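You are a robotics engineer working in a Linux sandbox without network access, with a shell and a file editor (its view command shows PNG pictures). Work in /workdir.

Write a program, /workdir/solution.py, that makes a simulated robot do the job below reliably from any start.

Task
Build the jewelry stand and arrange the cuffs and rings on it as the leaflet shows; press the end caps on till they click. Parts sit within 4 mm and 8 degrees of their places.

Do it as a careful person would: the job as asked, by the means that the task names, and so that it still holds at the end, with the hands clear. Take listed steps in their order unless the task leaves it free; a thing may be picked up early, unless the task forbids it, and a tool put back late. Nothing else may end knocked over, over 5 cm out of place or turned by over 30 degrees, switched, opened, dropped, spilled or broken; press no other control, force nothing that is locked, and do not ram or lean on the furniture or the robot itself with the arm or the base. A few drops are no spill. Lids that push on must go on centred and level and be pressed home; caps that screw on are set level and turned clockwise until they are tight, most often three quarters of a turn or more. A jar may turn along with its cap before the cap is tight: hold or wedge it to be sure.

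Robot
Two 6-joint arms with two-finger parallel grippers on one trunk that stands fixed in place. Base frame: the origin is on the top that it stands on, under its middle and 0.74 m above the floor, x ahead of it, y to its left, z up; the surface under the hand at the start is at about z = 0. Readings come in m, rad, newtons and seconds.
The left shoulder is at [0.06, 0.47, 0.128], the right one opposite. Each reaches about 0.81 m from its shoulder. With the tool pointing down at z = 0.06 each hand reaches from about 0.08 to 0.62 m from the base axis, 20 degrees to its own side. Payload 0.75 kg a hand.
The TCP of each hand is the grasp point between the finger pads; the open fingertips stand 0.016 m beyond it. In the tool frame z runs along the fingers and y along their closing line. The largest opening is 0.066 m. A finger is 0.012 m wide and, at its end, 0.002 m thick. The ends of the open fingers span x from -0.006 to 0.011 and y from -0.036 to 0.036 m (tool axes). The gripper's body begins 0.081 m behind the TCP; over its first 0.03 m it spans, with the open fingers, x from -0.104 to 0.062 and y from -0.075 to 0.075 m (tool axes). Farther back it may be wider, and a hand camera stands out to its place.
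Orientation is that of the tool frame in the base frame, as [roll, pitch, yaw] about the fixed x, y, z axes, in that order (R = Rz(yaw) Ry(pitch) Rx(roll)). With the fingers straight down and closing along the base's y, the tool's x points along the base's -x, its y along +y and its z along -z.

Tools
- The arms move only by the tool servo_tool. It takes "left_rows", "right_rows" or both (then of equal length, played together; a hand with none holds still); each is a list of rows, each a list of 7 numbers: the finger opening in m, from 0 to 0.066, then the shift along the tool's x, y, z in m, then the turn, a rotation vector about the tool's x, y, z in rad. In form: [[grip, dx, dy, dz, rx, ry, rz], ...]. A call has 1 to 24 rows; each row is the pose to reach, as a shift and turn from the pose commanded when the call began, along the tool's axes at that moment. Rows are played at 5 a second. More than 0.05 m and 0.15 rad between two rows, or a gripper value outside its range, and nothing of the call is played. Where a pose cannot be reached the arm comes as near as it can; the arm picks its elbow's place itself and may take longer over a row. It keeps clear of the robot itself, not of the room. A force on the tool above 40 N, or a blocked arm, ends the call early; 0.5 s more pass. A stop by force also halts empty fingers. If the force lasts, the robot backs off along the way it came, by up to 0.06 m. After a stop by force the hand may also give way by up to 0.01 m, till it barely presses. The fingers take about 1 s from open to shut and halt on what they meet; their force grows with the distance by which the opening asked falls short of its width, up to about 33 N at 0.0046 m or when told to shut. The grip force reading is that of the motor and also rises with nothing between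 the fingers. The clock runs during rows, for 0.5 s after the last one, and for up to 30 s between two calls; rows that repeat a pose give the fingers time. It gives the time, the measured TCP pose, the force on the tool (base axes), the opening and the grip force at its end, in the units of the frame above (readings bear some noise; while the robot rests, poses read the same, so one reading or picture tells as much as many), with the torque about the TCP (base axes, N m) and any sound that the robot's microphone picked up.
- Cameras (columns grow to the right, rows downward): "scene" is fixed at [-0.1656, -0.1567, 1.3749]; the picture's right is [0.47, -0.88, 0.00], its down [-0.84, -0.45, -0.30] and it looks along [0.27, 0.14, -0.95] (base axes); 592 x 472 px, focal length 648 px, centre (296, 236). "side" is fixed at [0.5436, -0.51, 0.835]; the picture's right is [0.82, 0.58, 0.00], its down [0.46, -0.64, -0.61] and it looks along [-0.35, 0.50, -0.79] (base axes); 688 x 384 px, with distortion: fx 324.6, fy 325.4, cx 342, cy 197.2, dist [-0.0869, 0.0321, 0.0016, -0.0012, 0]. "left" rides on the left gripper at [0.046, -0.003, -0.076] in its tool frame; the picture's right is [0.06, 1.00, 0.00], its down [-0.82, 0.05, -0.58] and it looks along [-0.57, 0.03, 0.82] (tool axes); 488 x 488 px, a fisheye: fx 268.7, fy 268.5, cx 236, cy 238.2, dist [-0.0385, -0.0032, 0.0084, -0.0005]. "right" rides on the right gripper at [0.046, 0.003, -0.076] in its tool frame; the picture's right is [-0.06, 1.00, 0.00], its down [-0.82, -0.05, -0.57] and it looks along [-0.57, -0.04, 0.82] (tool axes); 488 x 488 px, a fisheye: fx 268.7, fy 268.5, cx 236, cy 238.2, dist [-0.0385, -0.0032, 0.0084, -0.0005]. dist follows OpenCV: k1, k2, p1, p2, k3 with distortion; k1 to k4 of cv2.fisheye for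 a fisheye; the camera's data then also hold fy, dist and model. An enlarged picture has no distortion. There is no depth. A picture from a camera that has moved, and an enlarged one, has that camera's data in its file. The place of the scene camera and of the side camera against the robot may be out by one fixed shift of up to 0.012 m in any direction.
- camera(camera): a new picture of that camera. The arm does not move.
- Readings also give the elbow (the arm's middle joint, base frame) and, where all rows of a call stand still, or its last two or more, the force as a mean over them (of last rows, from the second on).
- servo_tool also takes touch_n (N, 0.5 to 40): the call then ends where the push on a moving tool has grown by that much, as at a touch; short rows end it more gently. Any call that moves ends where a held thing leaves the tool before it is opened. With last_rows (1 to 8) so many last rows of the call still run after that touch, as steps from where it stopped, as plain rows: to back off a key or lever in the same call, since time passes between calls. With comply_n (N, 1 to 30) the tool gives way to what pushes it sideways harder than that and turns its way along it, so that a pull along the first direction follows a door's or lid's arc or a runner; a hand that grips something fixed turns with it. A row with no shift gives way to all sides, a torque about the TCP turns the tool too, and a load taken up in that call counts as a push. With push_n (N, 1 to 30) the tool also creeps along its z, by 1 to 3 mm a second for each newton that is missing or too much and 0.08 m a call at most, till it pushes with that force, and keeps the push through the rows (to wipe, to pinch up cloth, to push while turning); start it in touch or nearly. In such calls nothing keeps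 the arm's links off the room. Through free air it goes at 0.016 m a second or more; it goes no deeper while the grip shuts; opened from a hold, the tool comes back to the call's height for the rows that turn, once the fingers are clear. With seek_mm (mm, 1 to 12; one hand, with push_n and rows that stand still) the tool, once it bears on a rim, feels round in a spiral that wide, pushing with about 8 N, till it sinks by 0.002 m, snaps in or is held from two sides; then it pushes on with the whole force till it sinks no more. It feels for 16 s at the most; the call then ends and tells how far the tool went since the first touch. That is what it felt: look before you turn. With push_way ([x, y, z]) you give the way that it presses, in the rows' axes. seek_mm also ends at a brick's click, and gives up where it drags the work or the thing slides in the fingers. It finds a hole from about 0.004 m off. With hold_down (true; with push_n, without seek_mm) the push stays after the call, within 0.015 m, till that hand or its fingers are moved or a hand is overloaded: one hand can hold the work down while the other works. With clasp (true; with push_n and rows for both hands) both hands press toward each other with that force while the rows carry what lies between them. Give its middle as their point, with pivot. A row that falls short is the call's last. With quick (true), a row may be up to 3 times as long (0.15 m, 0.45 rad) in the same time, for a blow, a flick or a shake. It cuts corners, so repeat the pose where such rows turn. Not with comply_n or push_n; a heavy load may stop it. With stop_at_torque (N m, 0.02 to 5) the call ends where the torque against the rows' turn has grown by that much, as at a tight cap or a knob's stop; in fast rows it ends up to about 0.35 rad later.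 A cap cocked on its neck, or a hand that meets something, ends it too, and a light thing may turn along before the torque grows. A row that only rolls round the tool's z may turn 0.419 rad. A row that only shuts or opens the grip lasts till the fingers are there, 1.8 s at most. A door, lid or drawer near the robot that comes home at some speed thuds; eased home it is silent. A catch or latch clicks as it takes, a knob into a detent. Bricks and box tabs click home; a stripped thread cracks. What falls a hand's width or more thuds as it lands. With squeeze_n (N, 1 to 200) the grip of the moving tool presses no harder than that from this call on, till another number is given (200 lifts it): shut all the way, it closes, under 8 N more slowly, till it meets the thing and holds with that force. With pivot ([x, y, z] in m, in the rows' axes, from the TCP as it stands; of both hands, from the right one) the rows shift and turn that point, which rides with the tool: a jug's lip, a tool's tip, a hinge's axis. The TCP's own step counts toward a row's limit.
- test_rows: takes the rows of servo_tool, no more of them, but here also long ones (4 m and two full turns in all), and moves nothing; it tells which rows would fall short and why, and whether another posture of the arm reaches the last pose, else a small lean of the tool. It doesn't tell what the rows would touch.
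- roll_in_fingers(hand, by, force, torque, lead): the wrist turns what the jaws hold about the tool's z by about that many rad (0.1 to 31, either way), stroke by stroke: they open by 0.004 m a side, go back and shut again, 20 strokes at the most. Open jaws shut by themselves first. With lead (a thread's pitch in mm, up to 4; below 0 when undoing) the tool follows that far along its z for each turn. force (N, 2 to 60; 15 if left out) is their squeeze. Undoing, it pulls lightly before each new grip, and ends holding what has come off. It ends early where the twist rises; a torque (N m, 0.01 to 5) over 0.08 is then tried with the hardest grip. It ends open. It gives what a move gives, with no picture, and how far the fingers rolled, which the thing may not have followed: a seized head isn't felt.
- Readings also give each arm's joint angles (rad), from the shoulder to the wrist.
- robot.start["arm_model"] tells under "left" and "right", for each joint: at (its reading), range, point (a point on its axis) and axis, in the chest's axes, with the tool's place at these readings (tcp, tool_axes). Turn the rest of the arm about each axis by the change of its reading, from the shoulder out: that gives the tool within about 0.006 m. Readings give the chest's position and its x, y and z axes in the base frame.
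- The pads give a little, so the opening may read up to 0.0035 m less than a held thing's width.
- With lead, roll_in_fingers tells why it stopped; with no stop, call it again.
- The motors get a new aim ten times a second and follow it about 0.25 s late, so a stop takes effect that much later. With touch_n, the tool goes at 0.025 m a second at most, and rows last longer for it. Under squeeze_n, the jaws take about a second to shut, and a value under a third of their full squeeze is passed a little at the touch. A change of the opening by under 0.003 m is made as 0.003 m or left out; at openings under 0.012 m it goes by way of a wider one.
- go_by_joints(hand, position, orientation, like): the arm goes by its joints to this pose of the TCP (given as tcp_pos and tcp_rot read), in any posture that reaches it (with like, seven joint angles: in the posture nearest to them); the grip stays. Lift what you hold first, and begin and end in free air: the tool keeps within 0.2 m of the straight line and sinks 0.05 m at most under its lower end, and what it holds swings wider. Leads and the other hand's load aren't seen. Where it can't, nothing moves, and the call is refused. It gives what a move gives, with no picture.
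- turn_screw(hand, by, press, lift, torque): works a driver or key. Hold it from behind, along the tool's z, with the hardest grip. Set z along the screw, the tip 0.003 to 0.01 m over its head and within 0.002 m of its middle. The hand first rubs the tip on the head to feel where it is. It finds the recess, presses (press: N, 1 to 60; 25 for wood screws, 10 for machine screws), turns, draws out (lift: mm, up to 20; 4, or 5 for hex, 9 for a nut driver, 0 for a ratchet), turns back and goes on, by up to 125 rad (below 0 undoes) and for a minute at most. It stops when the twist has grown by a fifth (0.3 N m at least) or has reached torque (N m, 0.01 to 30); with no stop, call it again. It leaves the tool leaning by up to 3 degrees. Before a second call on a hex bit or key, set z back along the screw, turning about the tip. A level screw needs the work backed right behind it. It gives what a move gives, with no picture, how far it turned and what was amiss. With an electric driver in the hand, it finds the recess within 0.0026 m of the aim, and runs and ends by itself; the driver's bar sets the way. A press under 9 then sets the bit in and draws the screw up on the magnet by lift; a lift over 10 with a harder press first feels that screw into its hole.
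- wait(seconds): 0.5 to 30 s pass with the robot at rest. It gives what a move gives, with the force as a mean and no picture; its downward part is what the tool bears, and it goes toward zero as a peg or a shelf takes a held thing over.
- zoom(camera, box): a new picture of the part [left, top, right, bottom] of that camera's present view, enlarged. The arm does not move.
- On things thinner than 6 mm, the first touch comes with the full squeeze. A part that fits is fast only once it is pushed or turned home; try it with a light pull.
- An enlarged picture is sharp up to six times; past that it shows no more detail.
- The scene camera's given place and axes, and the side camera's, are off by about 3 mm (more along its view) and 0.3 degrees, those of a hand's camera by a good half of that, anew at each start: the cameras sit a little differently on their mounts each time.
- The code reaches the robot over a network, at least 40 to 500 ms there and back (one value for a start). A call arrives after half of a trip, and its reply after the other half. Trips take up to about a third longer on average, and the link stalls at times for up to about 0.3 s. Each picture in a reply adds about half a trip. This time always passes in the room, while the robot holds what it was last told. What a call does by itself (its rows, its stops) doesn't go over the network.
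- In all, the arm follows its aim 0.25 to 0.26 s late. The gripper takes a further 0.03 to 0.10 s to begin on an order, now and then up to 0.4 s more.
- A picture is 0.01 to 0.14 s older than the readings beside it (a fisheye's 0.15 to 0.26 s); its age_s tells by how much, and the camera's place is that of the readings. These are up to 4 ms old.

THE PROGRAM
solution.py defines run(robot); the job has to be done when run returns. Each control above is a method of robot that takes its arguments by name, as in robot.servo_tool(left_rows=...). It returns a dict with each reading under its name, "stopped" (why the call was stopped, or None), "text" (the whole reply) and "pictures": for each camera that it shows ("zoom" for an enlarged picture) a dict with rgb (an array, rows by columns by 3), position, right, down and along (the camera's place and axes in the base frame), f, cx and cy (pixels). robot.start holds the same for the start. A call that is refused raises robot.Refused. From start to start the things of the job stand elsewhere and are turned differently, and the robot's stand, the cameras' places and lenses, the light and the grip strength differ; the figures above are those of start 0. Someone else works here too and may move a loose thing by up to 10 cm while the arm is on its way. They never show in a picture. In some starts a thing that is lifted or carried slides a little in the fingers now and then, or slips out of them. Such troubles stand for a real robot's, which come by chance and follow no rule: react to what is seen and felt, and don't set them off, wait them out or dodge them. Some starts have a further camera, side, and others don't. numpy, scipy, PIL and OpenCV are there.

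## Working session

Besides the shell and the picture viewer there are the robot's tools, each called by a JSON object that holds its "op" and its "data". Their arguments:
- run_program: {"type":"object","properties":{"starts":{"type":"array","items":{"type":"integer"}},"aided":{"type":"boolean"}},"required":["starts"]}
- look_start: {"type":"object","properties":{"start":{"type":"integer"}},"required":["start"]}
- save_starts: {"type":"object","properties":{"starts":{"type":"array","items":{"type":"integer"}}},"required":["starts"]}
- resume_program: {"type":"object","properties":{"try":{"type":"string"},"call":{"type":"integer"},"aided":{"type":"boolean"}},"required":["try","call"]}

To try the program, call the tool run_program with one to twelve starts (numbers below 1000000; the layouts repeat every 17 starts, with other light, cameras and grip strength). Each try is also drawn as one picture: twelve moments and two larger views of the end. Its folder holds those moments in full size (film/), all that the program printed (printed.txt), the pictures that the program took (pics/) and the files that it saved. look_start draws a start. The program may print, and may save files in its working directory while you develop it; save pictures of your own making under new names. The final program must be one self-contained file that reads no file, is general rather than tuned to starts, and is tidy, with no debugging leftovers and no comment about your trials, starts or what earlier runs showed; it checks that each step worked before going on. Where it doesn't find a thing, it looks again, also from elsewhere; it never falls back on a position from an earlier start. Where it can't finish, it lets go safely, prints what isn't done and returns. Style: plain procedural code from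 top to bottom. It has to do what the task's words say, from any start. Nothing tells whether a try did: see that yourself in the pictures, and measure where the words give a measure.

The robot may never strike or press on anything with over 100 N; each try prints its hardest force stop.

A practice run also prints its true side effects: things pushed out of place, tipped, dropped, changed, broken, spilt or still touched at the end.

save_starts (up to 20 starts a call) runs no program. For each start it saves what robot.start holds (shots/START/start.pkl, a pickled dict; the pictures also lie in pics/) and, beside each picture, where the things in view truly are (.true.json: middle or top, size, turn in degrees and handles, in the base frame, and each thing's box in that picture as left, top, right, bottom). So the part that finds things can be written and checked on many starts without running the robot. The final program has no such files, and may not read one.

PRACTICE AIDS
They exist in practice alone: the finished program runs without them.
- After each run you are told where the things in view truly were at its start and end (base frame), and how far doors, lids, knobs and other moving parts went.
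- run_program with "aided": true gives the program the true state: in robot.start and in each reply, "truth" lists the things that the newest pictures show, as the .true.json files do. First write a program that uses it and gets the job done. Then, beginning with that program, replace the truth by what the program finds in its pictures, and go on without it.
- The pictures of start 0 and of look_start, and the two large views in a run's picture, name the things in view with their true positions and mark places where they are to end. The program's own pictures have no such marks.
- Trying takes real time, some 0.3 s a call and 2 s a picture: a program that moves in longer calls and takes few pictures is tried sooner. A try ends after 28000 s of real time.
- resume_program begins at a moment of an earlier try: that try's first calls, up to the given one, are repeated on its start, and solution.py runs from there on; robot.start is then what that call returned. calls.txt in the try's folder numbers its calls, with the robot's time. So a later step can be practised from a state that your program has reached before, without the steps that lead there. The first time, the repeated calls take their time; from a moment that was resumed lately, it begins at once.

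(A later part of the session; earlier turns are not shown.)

```bash
cd /workdir; sed -n 1,280p src/g_job.py
```

```text
# ---------------------------------------------------------------------------------------- the job

# By how much of its measured shift a part follows each of those that it goes onto (in x and y).
HEED = dict(bar=np.array([0.5, 0.5]), cap=np.array([0.6, 0.6]), cuff=np.array([0.25, 0.2]), ring=np.zeros(2))
# A cuff is let go this far above the bar: a push on the bar would roll it, and the other cuffs with it.
CUFF_DROP = 3.5 * MM
# The left hand's views of the finished stand: the point in sight (mm), the heading and the dip of the
# line of sight (degrees), and how far ahead of the hand and aside the point is. The right hand's mirror them.
INSPECTION = [((STAND_X, 18, 72), -80, 58, 0.12, 0.05), ((STAND_X, 18, 72), -45, 25, 0.07, 0.1),
              ((STAND_X, -18, 72), -35, 22, 0.07, 0.1), ((-40, 50, 40), -50, 60, 0.16, 0.05)]
TRIES = 12


def measure(view, part, slack, blockers):
    """The best fit of a part near its noted pose; a fit that strays from it has to be clearly better."""
    T = part["pose"]
    results = [refit(view, part, T, slack, blockers)]
    if np.ptp(ground_height(apply(T, part["shape"]["points"] * 1.2))) > 0 and not part["seat"]:
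        results += fits_lying(view, part, T, blockers)
    doubts = [0] + [0.03] * (len(results) - 1)
    if results[0]["weakest"] < 0.56:
        askew = refit(view, part, T, LOOSE, blockers)
        aside = moved(T, step_to(T, askew["pose"]) * [0, 0, 0, 0, 0, 1])
        aside[:3, 3] = onto_level(view, project(view, askew["pose"][:3, 3]), T[2, 3])
        results += [refit(view, part, aside, slack, blockers), askew]
        doubts += [0.06, 0.17]
    scores = np.subtract([result["support"] for result in results], doubts)
    best = results[scores.argmax()]
    return dict(best, found=scores.max() > 0.33 and best["weakest"] > 0.17)


def is_reversed(view, part, blockers, margin):
    """Whether a view shows the part with its ends the other way round."""
    results = [refit(view, part, T, LYING, blockers) for T in (part["pose"], part["pose"] @ pose(R=OVER))]
    gains = [(result["support"] - 0.35) * result["length"] * odds(part, result["pose"]) for result in results]
    return gains[1] > margin * gains[0] > 0


def shows_ends(part, ray=Z):
    """Whether a view from above, or along some other ray, tells the part's one end from the other."""
    return "telling" in part and norm(unit(ray) @ part["pose"][:3, part["telling"]]) > 0.75


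def sight(arm, part):
    """Measures a part that lies under the hand; forgets it if it isn't there."""
    view, blockers = look(arm, part), blockers_of(arm["cell"]["parts"], part)
    result = measure(view, part, LEVEL, blockers)
    if not result["found"]:
        rule_out(part)
        raise Setback(f"the {part['name']} isn't where it was")
    part["pose"] = result["pose"]
    if shows_ends(part) and shows_ends(part, (part["pose"] - view["T"])[:3, 3]) and is_reversed(view, part, blockers, 1.12):
        part.update(pose=part["pose"] @ pose(R=OVER), seat=None)
        raise Setback(f"the {part['name']} lies the other way round")
    return view


def tell_ends(cell, part):
    """Looks from the side at a part whose ends look the same from above."""
    centre, axis = part["pose"][:3, 3], part["pose"][:3, part["telling"][0]]
    options = [(abs(unit((true_tool(arm, q) @ arm["mount"])[:3, 3] - centre) @ axis) - 0.1 * strain(q), arm, q)
               for arm in cell["arms"] for q in vantages(arm, centre, 0.13)]
    if options:
        _, arm, q = max(options, key=lambda option: option[0])
        make_way(arm)
        arm["grip"] = WIDE_OPEN
        travel(arm, q)
        if is_reversed(sight(arm, part), part, blockers_of(cell["parts"], part), 1):
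            part["pose"] = part["pose"] @ pose(R=OVER)


def follow(view, part, blockers):
    """Renews the pose of a part that stands level in its seat, if the view shows it well."""
    seated = nearest_alike(part, part["seat"]["pose"], part["pose"])
    guess = moved(seated, step_to(seated, part["pose"]) * [0.5, 0.5, 0, 0, part["kind"] == "cuff", 0.5])
    result = refit(view, part, guess, LEVEL, blockers)
    if result["weakest"] > 0.4 and result["length"] > 2 * part["shape"]["radius"]:
        part["pose"] = result["pose"]


def take(move):
    """Comes down on a part and grips it."""
    arm, part = move["arm"], move["part"]
    grasp = inv(part["pose"]) @ move["take"]
    height = clearing_height(part, part["pose"], move["take"])
    make_way(arm)
    arm["grip"] = min(move["width"] + MARGIN, WIDE_OPEN)
    travel(arm, joints_for(arm, raised(move["take"], height + HOVER)))
    for tolerance in (1.2 * MM, 0.8 * MM):
        sight(arm, part)
        align(arm, raised(part["pose"] @ grasp, height), TIPS, tolerance, 2 * MM)
    glide(arm, raised(part["pose"] @ grasp, 3 * MM))
    align(arm, part["pose"] @ grasp, TIPS, 0.9 * MM, 0.6 * MM)
    offset = step_to(np.eye(4), inv(true_tool(arm)) @ part["pose"] @ grasp)
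    part["in hand"] = moved(np.eye(4), offset * [1, 0, 1, 0, 1, 0]) @ inv(grasp)
    set_grip(arm, 0)
    forget(part)
    if not -5 * MM < arm["opening"] - move["width"] < 3 * MM:
        raise Setback(f"the fingers missed the {part['name']}")
    arm["held"] = part


def sight_in_hand(arm, view, target):
    """Measures how the part sits in the fingers, and checks that it can go into its seat like that."""
    part, turn, results = arm["held"], np.kron(np.eye(2), view["tool"][:3, :3]), []
    size = min(part["shape"]["radius"], 60 * MM)
    slide = min(0.25 * size / MM, 6)
    squared, slid = spread((0.7, 0.05, 0.7), (0.05, 1, 0.05)), spread((slide, 0.05, slide), (0.05, 12, 0.05))
    for slack, drop, doubt in ((squared, 0, 0), (slid, 0, 0.06), (slid, 0.27, 0.08), (slid, 0.5, 0.09),
                               (spread((3, 1, 3), 6), 0, 0.15)):
        result = fit(view, part["shape"], raised(view["tool"] @ part["in hand"], -drop * size),
                     turn @ carried(slack, part["in hand"][:3, 3] - TIPS) @ turn.T, blockers_of(arm["cell"]["parts"]))
        results.append(dict(result, score=(result["support"] + result["weakest"]) / 2 - doubt))
    best = max(results, key=lambda result: result["score"])
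    if best["support"] > 0.4:
        part["in hand"] = inv(view["tool"]) @ best["pose"]
    elif target["seat"]:
        raise Setback(f"the {part['name']} isn't seen in the hand")
    if best is not results[0] and target["seat"] and not np.isfinite(move_as_held(arm, [target])["cost"]):
        raise Setback(f"the {part['name']} has slid too far in the fingers")


def aim(arm, target, near, view):
    """Measures what the held part goes onto; gives the tool's pose that puts the one on the other."""
    part, parts, goal = arm["held"], arm["cell"]["parts"], target["pose"].copy()
    for seat in target["parents"]:
        parent = seat["part"]
        follow(view, parent, [*blockers_of(parts, parent), (part["shape"], view["tool"] @ part["in hand"])])
        shift = nearest_alike(parent, parent["pose"], seat["pose"]) @ inv(seat["pose"])
        point = np.r_[seat["pose"][:2, 3], goal[2, 3]]
        goal[:2, 3] += HEED[part["kind"]] * (apply(shift, point) - point)[:2]
        if part["kind"] == "cap":
            goal[:3, :3] = rot(2, np.arctan2(shift[1, 0], shift[0, 0])) @ goal[:3, :3]
    return nearest_alike(part, goal, near @ part["in hand"]) @ inv(part["in hand"])


def lower(arm, T, entry, floor=-3 * MM):
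    """Lowers the tool in small steps till it is held up, or is at a height of floor; gives its height over T."""
    wanted = height = true_tool(arm)[2, 3] - T[2, 3]
    while wanted > floor:
        step = 2.5 * MM if wanted > entry - 5 * MM else np.clip(wanted - floor - 4 * MM, 2.5 * MM, 12 * MM)
        wanted, before = wanted - step, height
        glide(arm, raised(T, wanted), learn=wanted > entry + MM or floor > 0)
        height = true_tool(arm)[2, 3] - T[2, 3]
        if height > wanted + (5.5 if floor > 0 else 3.5) * MM and before - height < 0.5 * step:
            break
    return height


def centre_on(arm, target, T, height):
    """Holds the part this far off what it rests on, and brings it right over its place; gives the new T."""
    glide(arm, raised(T, height), learn=False)
    T = aim(arm, target, T, look(arm))
    align(arm, raised(T, height), arm["held"]["in hand"][:3, 3], 0.7 * MM, 1.2 * MM)
    return T


def set_in(arm, target, T):
    """Lowers the held part into its place; where it lands on a rim, lifts it and tries a little aside."""
    part, entry = arm["held"], target["entry"]
    hangs = part["kind"] == "cuff" and target["seat"]
    foot = np.r_[target["pose"][:2, 3], apply(target["pose"], part["shape"]["points"])[:, 2].min()]
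    inward = unit((arm["shoulder"] - T)[:3, 3] * [1, 1, 0]) * 0.4 * MM * (entry < 20 * MM)
    for attempt in range(14):
        if attempt % 3 == 0:
            view = look(arm)
            sight_in_hand(arm, view, target)
            T = aim(arm, target, T, view)
            align(arm, raised(T, entry + 5 * MM), apply(inv(T), foot), 1.2 * MM, 1.5 * MM)
            T = aim(arm, target, T, look(arm))
        aside = pose(inward + rot(2, 2.4 * attempt) @ Y * 0.7 * MM * np.sqrt(max(attempt - 1, 0)))
        align(arm, raised(aside @ T, entry + 3.5 * MM), apply(inv(T), foot), 0.6 * MM, 1.5 * MM)
        height = lower(arm, aside @ T, entry, 5.5 * MM if hangs else -3 * MM)
        slack = 10 * MM if hangs else max(0.45 * entry * (entry < 20 * MM), 4 * MM)
        if height < slack or arm["clicked"] or attempt and not entry:
            break
        glide(arm, raised(T, entry + 6 * MM + HOVER * (attempt % 3 == 2)), learn=False)
    else:
        raise Setback(f"the {part['name']} doesn't go in")
    if part["kind"] in ("bar", "cuff", "ring") and target["seat"]:
        centre_on(arm, target, T, CUFF_DROP if hangs else height + 2 * MM)


def let_go(arm):
    """Opens the fingers a little and lifts them clear of the part."""
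    part, tool = arm["held"], true_tool(arm)
    part.update({"pose": tool @ part["in hand"], "ruled out": []})
    arm["held"] = None
    set_grip(arm, arm["opening"] + MARGIN + MM)
    glide(arm, raised(tool, clearing_height(part, part["pose"], tool) + HOVER / 2), learn=False)


def sits_in(part, seat, across, turn=7 * DEG):
    """Whether a part is at the height of a seat, and is no farther aside and no more turned than this."""
    miss = step_to(nearest_alike(part, part["pose"], seat["pose"]), seat["pose"])
    return (norm(miss[:2]) < across and abs(miss[2]) < 4.5 * MM
            and norm(miss[3:]) < max(turn, 3 * MM / part["shape"]["radius"]))


def leave(arm, target):
    """Lets go of the held part at its target and checks how it sits."""
    part = arm["held"]
    if target["seat"]:
        part["seat"], target["part"] = target, part
        target["clicked"] = arm["clicked"] and part["kind"] == "cap"
    let_go(arm)
    if target["seat"] and target["clicked"]:
        return
    part["pose"][2, 3] = target["pose"][2, 3]
    view = sight(arm, part)
    if not sits_in(part, target, 6 * MM):
        part["seat"] = None
    for other in arm["cell"]["parts"]:
        if other["seat"] and other is not part:
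            follow(view, other, blockers_of(arm["cell"]["parts"], other))


def put(move):
    """Carries the held part to its target, sets it in and leaves it there."""
    arm, target = move["arm"], move["target"]
    travel(arm, joints_for(arm, raised(move["put"], target["entry"] + 4 * MM + HOVER)))
    arm["clicked"] = False
    try:
        set_in(arm, target, move["put"])
    except Setback:
        if not arm["clicked"]:
            raise
    leave(arm, target)


def carry(move):
    """Takes a part, lifts it and puts it at its target."""
    arm, part = move["arm"], move["part"]
    height = clearing_height(part, part["pose"], move["take"]) + HOVER
    take(move)
    glide(arm, raised(true_tool(arm), height), learn=False)
    put(move)


def straighten(cell, part, seat):
    """Takes a cuff that hangs on the bar, and shifts and rolls it into its place without lifting it off."""
    roll = step_to(nearest_alike(part, seat["pose"], part["pose"]), part["pose"])[4]
    lean = np.clip(roll / 2, -19 * DEG, 19 * DEG)
    moves = [best_move(arm, part, grasp_costs(arm, part, rolled(part["pose"], lean - roll), 0),
                       dict(pose=rolled(seat["pose"], -lean), entry=0)) for arm in cell["arms"]]
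    move = min(moves, key=lambda move: move["cost"])
    if not np.isfinite(move["cost"]):
        raise Setback(f"no way to straighten the {part['name']}")
    against = np.clip((seat["pose"] - part["pose"])[0, 3], -MM, MM) * X
    target = dict(seat, pose=pose(against) @ rolled(seat["pose"], roll - 2 * lean))
    take(move)
    T = true_tool(move["arm"])
    for height in (9 * MM, CUFF_DROP):
        T = centre_on(move["arm"], target, T, height)
    leave(move["arm"], seat)


def push_till_click(arm):
    """Pushes straight down with the fingertips, harder and harder, and then eases off."""
    start, correction = arm["q"], np.zeros(6)
    axes, points, tool = chain(start + arm["errors"][6:12])
    give = dot(axes, np.cross(apply(tool, TIP_CORNER) - points, -Z)) / STIFFNESS
    arm["clicked"] = False
    for push in np.arange(4, 44, 2.5):
        play(arm, [at_rest(arm, start) + give * push + correction] * 2)
        correction = correction + 0.7 * (start - arm["q"]) * [1, 0.3, 0.3, 1, 1, 1]
        if arm["clicked"] or arm["force"] > 32:
            break
    play(arm, np.linspace(arm["command"], at_rest(arm, arm["q"]) + 3 * give, 5)[1:])


def press_home(cell, seat):
    """Presses a cap home with the shut fingertips on its middle, and leaves its upright standing straight."""
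    cap, top, tilts, options = seat["part"], Z * 7 * MM, np.arange(10, 50, 5) * DEG, []
    for arm in cell["arms"]:
        R = rot(2, np.arctan2(*(cap["pose"] - arm["shoulder"])[1::-1, 3])) @ rot(1, -tilts) @ DOWN
        T = pose(apply(cap["pose"], top) - R @ TIP_CORNER, R)
        costs = strain(joints_for(arm, raised(T, HOVER))) + (tilts / (30 * DEG)) ** 2
```

```bash
cd /workdir; sed -n 280,530p src/g_job.py
```

```text
        costs = strain(joints_for(arm, raised(T, HOVER))) + (tilts / (30 * DEG)) ** 2
        options.append((costs.min(), arm, T[costs.argmin()]))
    _, arm, T = min(options, key=lambda option: option[0])
    make_way(arm)
    arm["grip"] = 0.0
    travel(arm, joints_for(arm, raised(T, HOVER)))
    for height, tolerance in ((8 * MM, 1.2 * MM), (4 * MM, 0.7 * MM)):
        follow(look(arm, cap), cap, blockers_of(cell["parts"], cap))
        T[:3, 3] += apply(cap["pose"], top) - apply(T, TIP_CORNER)
        align(arm, raised(T, height), TIP_CORNER, tolerance, 1.5 * MM)
    lower(arm, T, 0)
    if not seat["clicked"]:
        try:
            push_till_click(arm)
        finally:
            seat["clicked"] = arm["clicked"]
    T[:2, 3] += seat["pose"][:2, 3] - apply(cap["pose"], top)[:2]
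    T[2, 3] = true_tool(arm)[2, 3] - 2.5 * MM
    goal = T.copy()
    for _ in range(5):
        glide(arm, goal, learn=False)
        miss = (apply(T, TIP_CORNER) - apply(true_tool(arm), TIP_CORNER))[:2]
        if norm(miss) < 0.8 * MM:
            break
        goal[:2, 3] += 0.6 * miss
    cap["pose"][:2, 3] = seat["pose"][:2, 3] - miss
    glide(arm, raised(T, 5 * MM), learn=False)
    arm["grip"] = 40 * MM
    glide(arm, raised(T, HOVER), learn=False)
    result = measure(look(arm, cap), cap, SEATED, blockers_of(cell["parts"], cap))
    if result["found"]:
        cap["pose"] = result["pose"]
    if not seat["clicked"] and not (result["found"] and sits_in(cap, seat, 6 * MM)):
        cap["seat"] = None


def is_filled(seat):
    return seat["part"] is not None and seat["part"]["seat"] is seat


def is_done(seat):
    """Cuffs and caps have room to stray, and are measured; the other parts are held by their seats."""
    if not is_filled(seat):
        return False
    kind = seat["part"]["kind"]
    return kind not in ("cap", "cuff") or sits_in(seat["part"], seat, 3.3 * MM) and (kind == "cuff" or seat["clicked"])


def loose_parts(cell, name):
    return [part for part in cell["parts"] if part["name"] == name and part["pose"] is not None and not part["seat"]]


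def find(cell, name):
    """The loose parts of a name; looks for them, from more and more places, if none is known."""
    if not cell["surveyed"] or not loose_parts(cell, name):
        survey(cell)
    if not loose_parts(cell, name):
        hunt(cell, lambda: loose_parts(cell, name))
    if not loose_parts(cell, name):
        for part in cell["parts"]:
            part["ruled out"] = part["ruled out"][1:]
        raise Setback(f"no {name} is in sight")
    return loose_parts(cell, name)


def work_on(cell, seat):
    """Makes one move toward getting a step of the leaflet done."""
    if is_filled(seat) and seat["part"]["kind"] == "cap":
        return press_home(cell, seat)
    parts = [seat["part"]] if is_filled(seat) else find(cell, seat["name"])
    for part in parts:
        if not part["seat"] and sits_in(part, seat, 3 * MM):
            part["seat"], seat["part"] = seat, part
            return
        if part["kind"] == "cuff" and sits_in(part, seat, 18 * MM, 60 * DEG):
            return straighten(cell, part, seat)
        if "telling" in part and not shows_ends(part):
            tell_ends(cell, part)
    move = plan(cell, parts, seat)
    if not move:
        for part in loose_parts(cell, seat["name"]):
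            rule_out(part)
        raise Setback(f"no way to take the {seat['name']}")
    carry(move)


def inspection_views(cell):
    """Views of the stand from both sides, and close-ups of the cuffs."""
    views, close_ups = [], []
    for arm in cell["arms"]:
        make_way(arm)
        mirror = [1, np.sign(SHOULDERS[arm["hand"]][1, 3]), 1]
        for point, heading, dip, ahead, aside in INSPECTION:
            ray = rot(2, heading * DEG) @ rot(1, dip * DEG) @ X
            view = look_along(arm, np.multiply(point, mirror) * MM, ray * mirror, ahead, aside)
            if view and view["located"]:
                views.append(view)
                if point[0] == STAND_X:
                    close_ups.append(close_up(arm, view, np.multiply(point, mirror) * MM))
        park(arm)
    return views, close_ups


def measure_roll(cell, part, close_ups):
    """Finds how far a cuff has rolled round the bar."""
    blockers, trials = blockers_of(cell["parts"], part), []
    level = pose(part["pose"][:3, 3], nearest_alike(part, part["seat"]["pose"], part["pose"])[:3, :3])
    for coarse in np.array([-36, 0, 36]) * DEG:
        fits = [(view, refit(view, part, rolled(level, coarse), HANGING, blockers)["pose"]) for view in close_ups]
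        for fine in np.arange(-18, 19, 2) * DEG:
            evidence = sum(edge_evidence(view, part["shape"], rolled(T, fine), blockers) for view, T in fits)
            trials.append((evidence - 0.2 * abs(coarse + fine) / DEG, coarse + fine))
    part["pose"] = rolled(part["pose"], max(trials)[1] - step_to(level, part["pose"])[4])


def inspect(cell):
    """Looks at the stand and renews the poses of its parts; forgets those that are gone."""
    parts, (views, close_ups) = cell["parts"], inspection_views(cell)
    for seat in [seat for seat in cell["seats"][::-1] if is_filled(seat)]:
        part = seat["part"]
        results = [measure(view, part, SEATED, blockers_of(parts, part)) for view in views]
        found = [result for result in results if result["found"]]
        fixed = seat["clicked"] or any(is_filled(other) and other["part"]["pose"][2, 3] > part["pose"][2, 3]
                                       and (any(parent is seat for parent in other["parents"])
                                            or norm((other["pose"] - seat["pose"])[:2, 3]) < MM)
                                       for other in cell["seats"])
        if found:
            part["pose"] = max(found, key=lambda result: result["gain"])["pose"]
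            if not fixed and not sits_in(part, seat, 6 * MM, 60 * DEG if part["kind"] == "cuff" else 7 * DEG):
                part["seat"] = None
        elif not fixed and any(result["length"] > 2 * part["shape"]["radius"] for result in results):
            forget(part)
        if part["kind"] == "cuff" and part["seat"]:
            measure_roll(cell, part, close_ups)


def recover(arm):
    """Gets a hand clear of the work, and sets down what it holds on a free spot."""
    note(arm, arm["robot"].wait(seconds=1.5))
    if arm["held"] and arm["opening"] < 5 * MM:
        for part in arm["cell"]["parts"]:
            part["fallen"] |= part["name"] == arm["held"]["name"]
        arm["held"] = None
    if not arm["held"]:
        set_grip(arm, max(arm["grip"], arm["opening"] + MARGIN, 20 * MM))
    path = np.array([lifted(arm["q"], height) for height in true_tool(arm)[2, 3] + np.arange(1, 8) * 8 * MM])
    path = path[gaps(arm, path, true_tool(arm, path), arm["opening"], WALLS).min(1) > 0]
    if len(path) and true_tool(arm)[2, 3] < 0.18:
        drive(arm, path, learn=False)
    if arm["held"]:
        move = move_as_held(arm, resting_places(arm["cell"], arm["held"]))
        if not np.isfinite(move["cost"]):
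            raise Setback(f"no place to put the {arm['held']['name']} down")
        put(move)


def let_down(arm):
    """The last resort for a held part: lowers it, over a free spot if it can, till it is held up, and lets go."""
    part = arm["held"]
    for spot in free_spots(arm["cell"], part):
        q = joints_for(arm, pose(spot + 0.12 * Z, rot(2, np.arctan2(*(spot - arm["shoulder"][:3, 3])[1::-1])) @ DOWN))
        if np.isfinite(strain(q)) and succeeds(arm["cell"], travel, arm, q):
            break
    tool = true_tool(arm)
    lower(arm, raised(tool, -apply(tool @ part["in hand"], part["shape"]["points"])[:, 2].min()), 0)
    let_go(arm)
    forget(part)


def succeeds(cell, action, *arguments):
    try:
        action(*arguments)
    except (Setback, cell["robot"].Refused) as setback:
        print("Setback:", setback)
        cell["surveyed"] = False
        return False
    return True


def attempt(cell, action, *arguments):
    """Does a piece of work and tells whether it went through; if not, gets the hands empty and clear."""
    if succeeds(cell, action, *arguments):
        return True
    for arm in cell["arms"]:
        if not any(succeeds(cell, recover, arm) for _ in range(3)) and arm["held"]:
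            succeeds(cell, let_down, arm)
    return False


def set_up(robot):
    """The record of the cell: arms, parts and seats."""
    cell = dict(robot=robot, arms=[], parts=[], seats=[], surveyed=False)
    for hand in SHOULDERS:
        arm = {"robot": robot, "cell": cell, "hand": hand, "grip": WIDE_OPEN, "held": None, "sag": np.zeros(6),
               "band": np.ones(6), "errors": np.zeros(24), "doubt": ERRORS, "last look": np.zeros(6), "adrift": True}
        note(arm, robot.start)
        arm["command"] = arm["q"]
        cell["arms"].append(arm)
    place_robot(cell, at(-350, 0, 0))
    for name, T, entry, parents in STEPS:
        cell["seats"].append(dict(name=name, pose=T, entry=entry * MM, seat=True, part=None, clicked=False, tries=0,
                                  parents=[cell["seats"][k] for k in parents]))
    grasps = {name: grasps_of(kind) for name, kind in KINDS.items()}
    for name in PARTS:
        colour, kind = name.split()
        pockets = KINDS[kind].get("pockets", []) + [seat["pose"] for seat in cell["seats"] if seat["name"] == name]
        cell["parts"].append({**KINDS[kind], "name": name, "kind": kind, "colour": colour, "grasps": grasps[kind],
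                              "pockets": pockets, "pose": None, "seat": None, "ruled out": [], "fallen": False})
    return cell


def get_bearings(cell):
    """Finds the plate and the parts, and learns where the hands truly are."""
    for arm in cell["arms"]:
        go_by_joints(arm, at_rest(arm, parking(arm)))
    locate_plate(cell)
    survey(cell)
    for arm in cell["arms"]:
        calibrate(arm)
    hunt(cell, lambda: all(part["pose"] is not None for part in cell["parts"]))


def build(cell):
    """Goes through the leaflet's steps in their order, then inspects the stand and mends what is amiss."""
    for _ in range(4):
        for seat in cell["seats"]:
            while not is_done(seat) and seat["tries"] < TRIES:
                seat["tries"] += 1
                attempt(cell, work_on, cell, seat)
            if not is_filled(seat):
                return
        if attempt(cell, inspect, cell) and all(is_done(seat) for seat in cell["seats"]):
            return


def run(robot):
    cell = set_up(robot)
    if any(attempt(cell, get_bearings, cell) for _ in range(3)):
        build(cell)
    for arm in cell["arms"]:
        attempt(cell, park, arm)
    undone = [seat["name"] for seat in cell["seats"] if not is_done(seat)]
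    print("Not done: " + ", ".join(undone) if undone else "Done: both caps clicked, and all parts are in their places.")
```

```bash
cd /workdir; sed -i "s/elif w\[1\]=='REPLY' and \"\['heard: snap'\]\" not in l and \"None \['hardest\" not in l:/elif w[1]=='REPLY' and \"['heard: snap'\" not in l and \"None ['hardest\" not in l and \"None ['stops so far\" not in l:/" st.py; python3 st.py 030 | cut -c1-900 | head -120
```

```text
030_start1054 uprL@69:-0 uprL@99:-1 barL@137: 
   REPLY 145 stopped in row 3 (left hand): the force on the tool passed its limit at 63 N (the readings are from after the stop); the commanded pose is n
   
   SETBACK 145 the left arm was stopped: stopped in row 3 (left hand): the force on the tool passed its limit at 63 N (the readings a
   s168 barL@168: 
   SETBACK 183 the left hand has met something
   s205 barL@205:-0 capL@246:-0 press@277:0,PT20 capL@309:1 press@342:0,PT16 cufR*@367:1 cufL@401:5 cufL@441:4 cufR@487:2 cufR@533: 
   REPLY 549 stopped in row 5 (right hand): the held thing left the tool; the commanded pose is now the measured one ['stops so far: 1, the hardest at 63
   
   SETBACK 549 the right arm was stopped: stopped in row 5 (right hand): the held thing left the tool; the commanded pose is now the 
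   s572 cufR@572:5 conR@612:0 conR@641:-1 rinR@680:-0 rinR@722:0 rinR@762:-0 rinR@810:-0 disL@850:-0 1703 END calls 915 cpu 95 real 1484
030_start1055 uprL@66:-0 uprL@104:1 barL@138: LOST@142 LOST@145 
   REPLY 150 stopped in row 7 (left hand): the held thing left the tool; the commanded pose is now the measured one ['stopped in row 7 (left hand): the h
   
   SETBACK 150 the left arm was stopped: stopped in row 7 (left hand): the held thing left the tool; the commanded pose is now the me
   s164 barL@164:-0 LOST@167 LOST@170 capL@207:-0 press@241:1,PT17 capL@268:0 press@302:1,PT13 cufR@328:5 cufR@372:3 cufR@413:6 cufR@456:5 conR@502:-0 conR@536:-2 rinR@567:-0 rinR@618:-0 LOST@622 LOST@626 rinR@659:0 rinR@705:0 disR@744: 
   REPLY 758 stopped in row 7 (right hand): the held thing left the tool; the commanded pose is now the measured one ['stopped in row 7 (right hand): the
   
   SETBACK 758 the right arm was stopped: stopped in row 7 (right hand): the held thing left the tool; the commanded pose is now the 
   s773 disR@773:-0 LOST@777 LOST@780 1351 END calls 840 cpu 104 real 1254
030_start1056 uprR@69:12,12,12,-0 uprL*@152:-1 LOST@157 LOST@160 uprL@183:1 barL@215:0 LOST@222 capL@257:-1 
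   SETBACK 273 the gold cap has slid too far in the fingers
   s313 capR@313:0 press@348:1,PT15 capL@374:1 press@414:1,PT19 cufR@440:4 cufL@484:3 cufR@529:4 cufR@574:4 conR@612:-0 conR@652:12,-2 rinR@693:0 LOST@697 LOST@701 rinR@736:10 
   SETBACK 751 the silver ring has slid too far in the fingers
   
   SETBACK 755 no place to put the silver ring down
   
   SETBACK 756 no place to put the silver ring down
   
   SETBACK 757 no place to put the silver ring down
   s820 rinR@820:1 rinR@863:0 LOST@866 LOST@870 rinR@914:-1 disL@960:-0 1789 END calls 1032 cpu 116 real 1593
030_start1057 uprL@64:-0 uprL*@96:5,5 LOST@103 uprL@136: 
   REPLY 157 stopped in row 7 (left hand): the held thing left the tool; the commanded pose is now the measured one ['stopped in row 7 (left hand): the h
   
   SETBACK 157 the left arm was stopped: stopped in row 7 (left hand): the held thing left the tool; the commanded pose is now the me
   s175 uprL@175:-0 barL@221:-0 capR@266:-1 press@310:2,PT19 capL@340:0 press@376:1,PT15 cufL@407:6 cufR*@449:2 cufL@494:6 cufR@548:5 cufR@597:4 conR@648:11,10,10,12,12,-2 conR@735:-1 rinR@771:1 LOST@774 LOST@777 rinR@822:-0 rinR@874:0 LOST@883 rinR@915:-0 disL@966:-0 
   inspect gold cuff False 0.71/0.60/6 0.74/0.70/6 0.80/0.66/4 0.76/0.63/5 0.54/0.50/7 0.57/0.46/6 0.61/0.58/6 0.63/0.59/6 [-0.6 -0.1 0.2] err[ 0.2 -0.1 0.6] tilt 18/19
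   
   inspect silver cuff False 0.62/0.50/8 0.60/0.54/7 0.69/0.49/5 0.74/0.65/6 0.43/0.39/7 0.61/0.55/6 0.61/0.55/6 0.63/0.56/6 [-0.3 0.3 0.5] err[-0.1 -0.7 -0.1] tilt 12/12
   
   inspect black cuff False 0.73/0.69/8 0.68/0.56/7 0.67/0.60/6 0.64/0.61/6 0.72/0.67/8 0.57/0.54/6 0.55/0.51/5 0.62/0.55/6 [0.8 0.1 0.3] err[ 1. 0.2 -0.3] tilt 12/11
   
   inspect teal cuff False 0.65/0.62/7 0.72/0.67/6 0.65/0.50/6 0.68/0.59/6 0.78/0.69/3 0.76/0.70/5 0.76/0.71/3 0.72/0.68/5 [-0.5 -1.2 0.5] err[-0.2 0.8 -0.1] tilt 10/12
   STR-@1040: STR-@1068: STR-@1100: STR-@1130: 
   inspect gold cuff False 0.73/0.63/6 0.74/0.67/6 0.74/0.66/5 0.78/0.65/5 0.50/0.38/7 0.54/0.44/6 0.63/0.47/6 0.65/0.60/6 [-1.3 -0.3 0.5] err[ 1.2 -0.2 0. ] tilt 8/7
   STR-@1203: 1956 END calls 1269 cpu 119 real 1815
030_start1058 uprL@65:12,12,12,12,12,14,11,-0 uprL@180:11,-1 barL@232:0 capR@276:1 press@310:1,PT13 capL@333:1 press@369:0,PT10 cufR@400:5 cufL@446:5 cufR@494:6 cufR@535:4 conR@581:0 conR@613:-0 rinR@654: 
   SETBACK 658 the gold ring isn't where it was
   s674 rinR@674:0 rinR@715:0 rinR@761:0 LOST@765 LOST@768 rinR@799:-0 disL@837:-0 1495 END calls 912 cpu 91 real 1360
030_start1059 uprL@65:11,12,-0 uprR*@117:-0 uprR@153:-0 barL@184:-1 capR@224:0 press@270:0,PT16 capL@298:1 press@328:1,PT23 cufL@356:6 cufR@397:4 cufR@451:6 cufR@488:2 conR@530:0 conR@576:-1 rinR@614:-0 rinR@656:-0 LOST@660 LOST@664 rinR@704:1 rinR@746:-0 disL@796:-1 1402 END calls 879 cpu 85 real 1281
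030_start1060 uprR@65:13,12,12,1 uprL@132:-1 barL@166:0 capR@205: 
   SETBACK 211 the gold cap isn't where it was
   s228 capR@228:0 press@262:2,PT11 capL@284:9,8,9,10,10,10,9,9,9,8,9,9,9,10,0 
   SETBACK 427 the gold cap doesn't go in
   s461 capL@461:8,7,8,8,9,8,8,8,6,9,9,9,9,9,0 
   SETBACK 617 the gold cap doesn't go in
   s648 capL@648:9,9,9,9,9,9,10,10,9,8,10,10,10,9,-2 
   SETBACK 807 the gold cap doesn't go in
   s842 capL@842:9,9,9,9,9,9,9,9,9,9,9,9,9,9,0 
   SETBACK 1003 the gold cap doesn't go in
   s1034 capL@1034:9,9,9,10,9,9,8,9,8,10,9,9,10,10,1 
   SETBACK 1184 the gold cap doesn't go in
   s1217 capL@1217:10,10,10,10,10,10,7,8,7,9,10,10,10,10,-0 
   SETBACK 1385 the gold cap doesn't go in
   s1423 capL@1423:9,9,9,10,9,10,9,10,10,9,9,9,10,10,0 
   SETBACK 1571 the gold cap doesn't go in
   s1603 capL@1603:9,9,8,9,10,10,9,9,9,9,10,9,10,10,10 
   SETBACK 1772 the gold cap doesn't go in
   
   SETBACK 1774 no place to put the gold cap down
   
   SETBACK 1775 no place to put the gold cap down
   
   SETBACK 1776 no place to put the gold cap down
   s1838 capL@1838:1 press@1873:1,PT16 cufR@1903:5 cufR@1955:6 cufR@2003:3 cufR@2041:6 conR@2082:-1 conR@2115:-1 rinR@2149:-1 rinR@2192:1,LOOSE 
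   SETBACK 2231 no way to take the silver ring
   s2248 rinR@2248:-1 rinR@2288:-1 disL@2325:-1 LOST@2336 3296 END calls 2398 cpu 145 real 3504
030_start1061 uprL@71:-3 
   SETBACK 84 the walnut upright isn't seen in the hand
   s125 uprR@125:0 uprL@167:10,-1 barL@218:-0 capL@254:12,-2 press@301:1,PT21 capL@332:0 press@374:1,PT16 cufR*@399:1 cufL@437:5 cufR*@478:1 cufL@507:4 cufR@547:5 cufL@593:4 conR@639:0 conR@683:-1 rinR@722:1 rinR@766:-0 rinR@811:-0 rinR@857:-1 disL@901:-0 1790 END calls 977 cpu 99 real 1562
030_start1062 uprR@65:-1 uprL@105:12,0 barL@144:-0 capR@184:9,1 press@231:0,PT12 capL@256:-0 press@293:2,PT26 cufR@330:5 cufR@381:4 cufR@416:5 LOST@423 cufR@459:5 conR@502:-0 conR@540:12,0 rinR@585:1 rinR@628:1 rinR@667:0 rinR@701:1 LOST@707 disL@741:-1 
   inspect gold cuff False 0.74/0.69/5 0.55/0.33/6 0.69/0.51/5 0.70/0.49/5 0.72/0.71/7 0.67/0.61/6 0.71/0.53/6 0.71/0.66/6 [-1.1 -0.2 0.2] err[0.6 0.8 0.3] tilt 26/28
   
   inspect silver cuff False 0.62/0.59/8 0.62/0.48/7 0.66/0.53/6 0.65/0.57/6 0.61/0.56/7 0.64/0.54/6 0.66/0.46/6 0.71/0.63/6 [-1.4 0. 0.5] err[ 0.3 -1. 0.6] tilt 26/27
   
   inspect black cuff False 0.66/0.61/8 0.46/0.31/7 0.53/0.40/6 0.57/0.52/6 0.74/0.63/7 0.75/0.59/6 0.66/0.49/5 0.69/0.55/6 [-1.4 0.2 0.1] err[0.5 0.2 0.1] tilt 28/28
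   
   inspect teal cuff False 0.65/0.63/7 0.54/0.35/6 0.50/0.30/6 0.65/0.61/6 0.68/0.57/6 0.74/0.48/5 0.82/0.63/3 0.72/0.52/5 [-1.3 -0.6 -0. ] err[ 0.4 -0.6 0.1] tilt 26/28
   STR-@815: STR-@844: STR-@881: STR-@906: 1463 END calls 970 cpu 117 real 1362
030_start1063 uprL@70:-0 uprL@104:-1 barL@138: 
   REPLY 148 stopped in row 9 (left hand): the held thing left the tool; the commanded pose is now the measured one ['stopped in row 9 (left hand): the h
   
   SETBACK 148 the left arm was stopped: stopped in row 9 (left hand): the held thing left the tool; the commanded pose is now the me
   s171 barL@171:0 capL@217:-0 press@248:2,PT16 capL@283:1 press@318:1,PT16 cufR*@353: 
   REPLY 370 stopped in row 16 (right hand): the held thing left the tool; the commanded pose is now the measured one ['stopped in row 16 (right hand): t
   
   SETBACK 370 the right arm was stopped: stopped in row 16 (right hand): the held thing left the tool; the commanded pose is now the
   s394 cufR*@394:1 cufR*@432:1 cufL@471:4 cufL*@515:3 cufL@543:5 cufR@594:4 cufR@644:5 conR@690:11,12,1 conR@743:-1 rinL@780:0 rinR@833:1 rinR@883:0 rinR@936:-1 disL@986:1 
   inspect gold cuff False 0.71/0.63/7 0.67/0.60/6 0.69/0.51/5 0.73/0.56/5 0.47/0.37/7 0.49/0.38/6 0.55/0.43/6 0.59/0.54/6 [-1.8 -1.7 0.2] err[-0.1 -0.7 0.4] tilt 24/27
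   
   inspect silver cuff False 0.64/0.60/8 0.56/0.38/7 0.75/0.62/5 0.74/0.70/6 0.44/0.34/7 0.51/0.37/6 0.56/0.48/6 0.58/0.50/6 [-0.8 -0.5 -0.1] err[ 1. -0.5 0. ] tilt 26/27
   
   inspect black cuff False 0.69/0.60/8 0.54/0.45/7 0.64/0.53/6 0.64/0.51/6 0.70/0.59/8 0.50/0.38/6 0.56/0.40/5 0.57/0.49/6 [-1.6 -0.4 0.3] err[ 0.3 -0.5 0.3] tilt 28/28
   
   inspect teal cuff False 0.73/0.69/7 0.58/0.39/6 0.57/0.37/6 0.69/0.61/6 0.75/0.72/4 0.65/0.45/5 0.67/0.45/3 0.65/0.50/5 [-1.3 -0.6 0.3] err[ 0.6 -0.6 0.4] tilt 28/30
   STR-@1056: STR-@1086: STR-@1116: STR-@1150: 
   inspect black cuff False 0.73/0.68/8 0.68/0.57/7 0.67/0.64/6 0.66/0.63/6 0.75/0.70/8 0.60/0.58/6 0.60/0.53/5 0.55/0.48/6 [ 2. -1. 0.] err[ 0.7 -1. -0.5] tilt 10/11
   STR-@1218: 2236 END calls 1284 cpu 127 real 1909
030_start1064 uprR@63:-0 uprL@100:-1 barL@141: 
   SETBACK 145 the velvet bar isn't where it was
   s162 barL@162:0 LOST@166 LOST@170 capR@212: 
   REPLY 233 stopped in row 7 (right hand): the held thing left the tool; the commanded pose is now the measured one ['stopped in row 7 (right hand): the
   
   SETBACK 233 the right arm was stopped: stopped in row 7 (right hand): the held thing left the tool; the commanded pose is now the 
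   s251 capR@251: 
   SETBACK 255 the gold cap lies the other way round
   s272 capL@272:0 press@310:1,PT13 capL*@334:0 capL@384:2 press@420:0,PT15 cufR*@447:1 cufL@478:5 cufR@526:7 cufR@563:4 cufR@616: 
   REPLY 637 stopped in row 8 (right hand): the held thing left the tool; the commanded pose is now the measured one ['stopped in row 8 (right hand): the
   
   SETBACK 637 the right arm was stopped: stopped in row 8 (right hand): the held thing left the tool; the commanded pose is now the 
```

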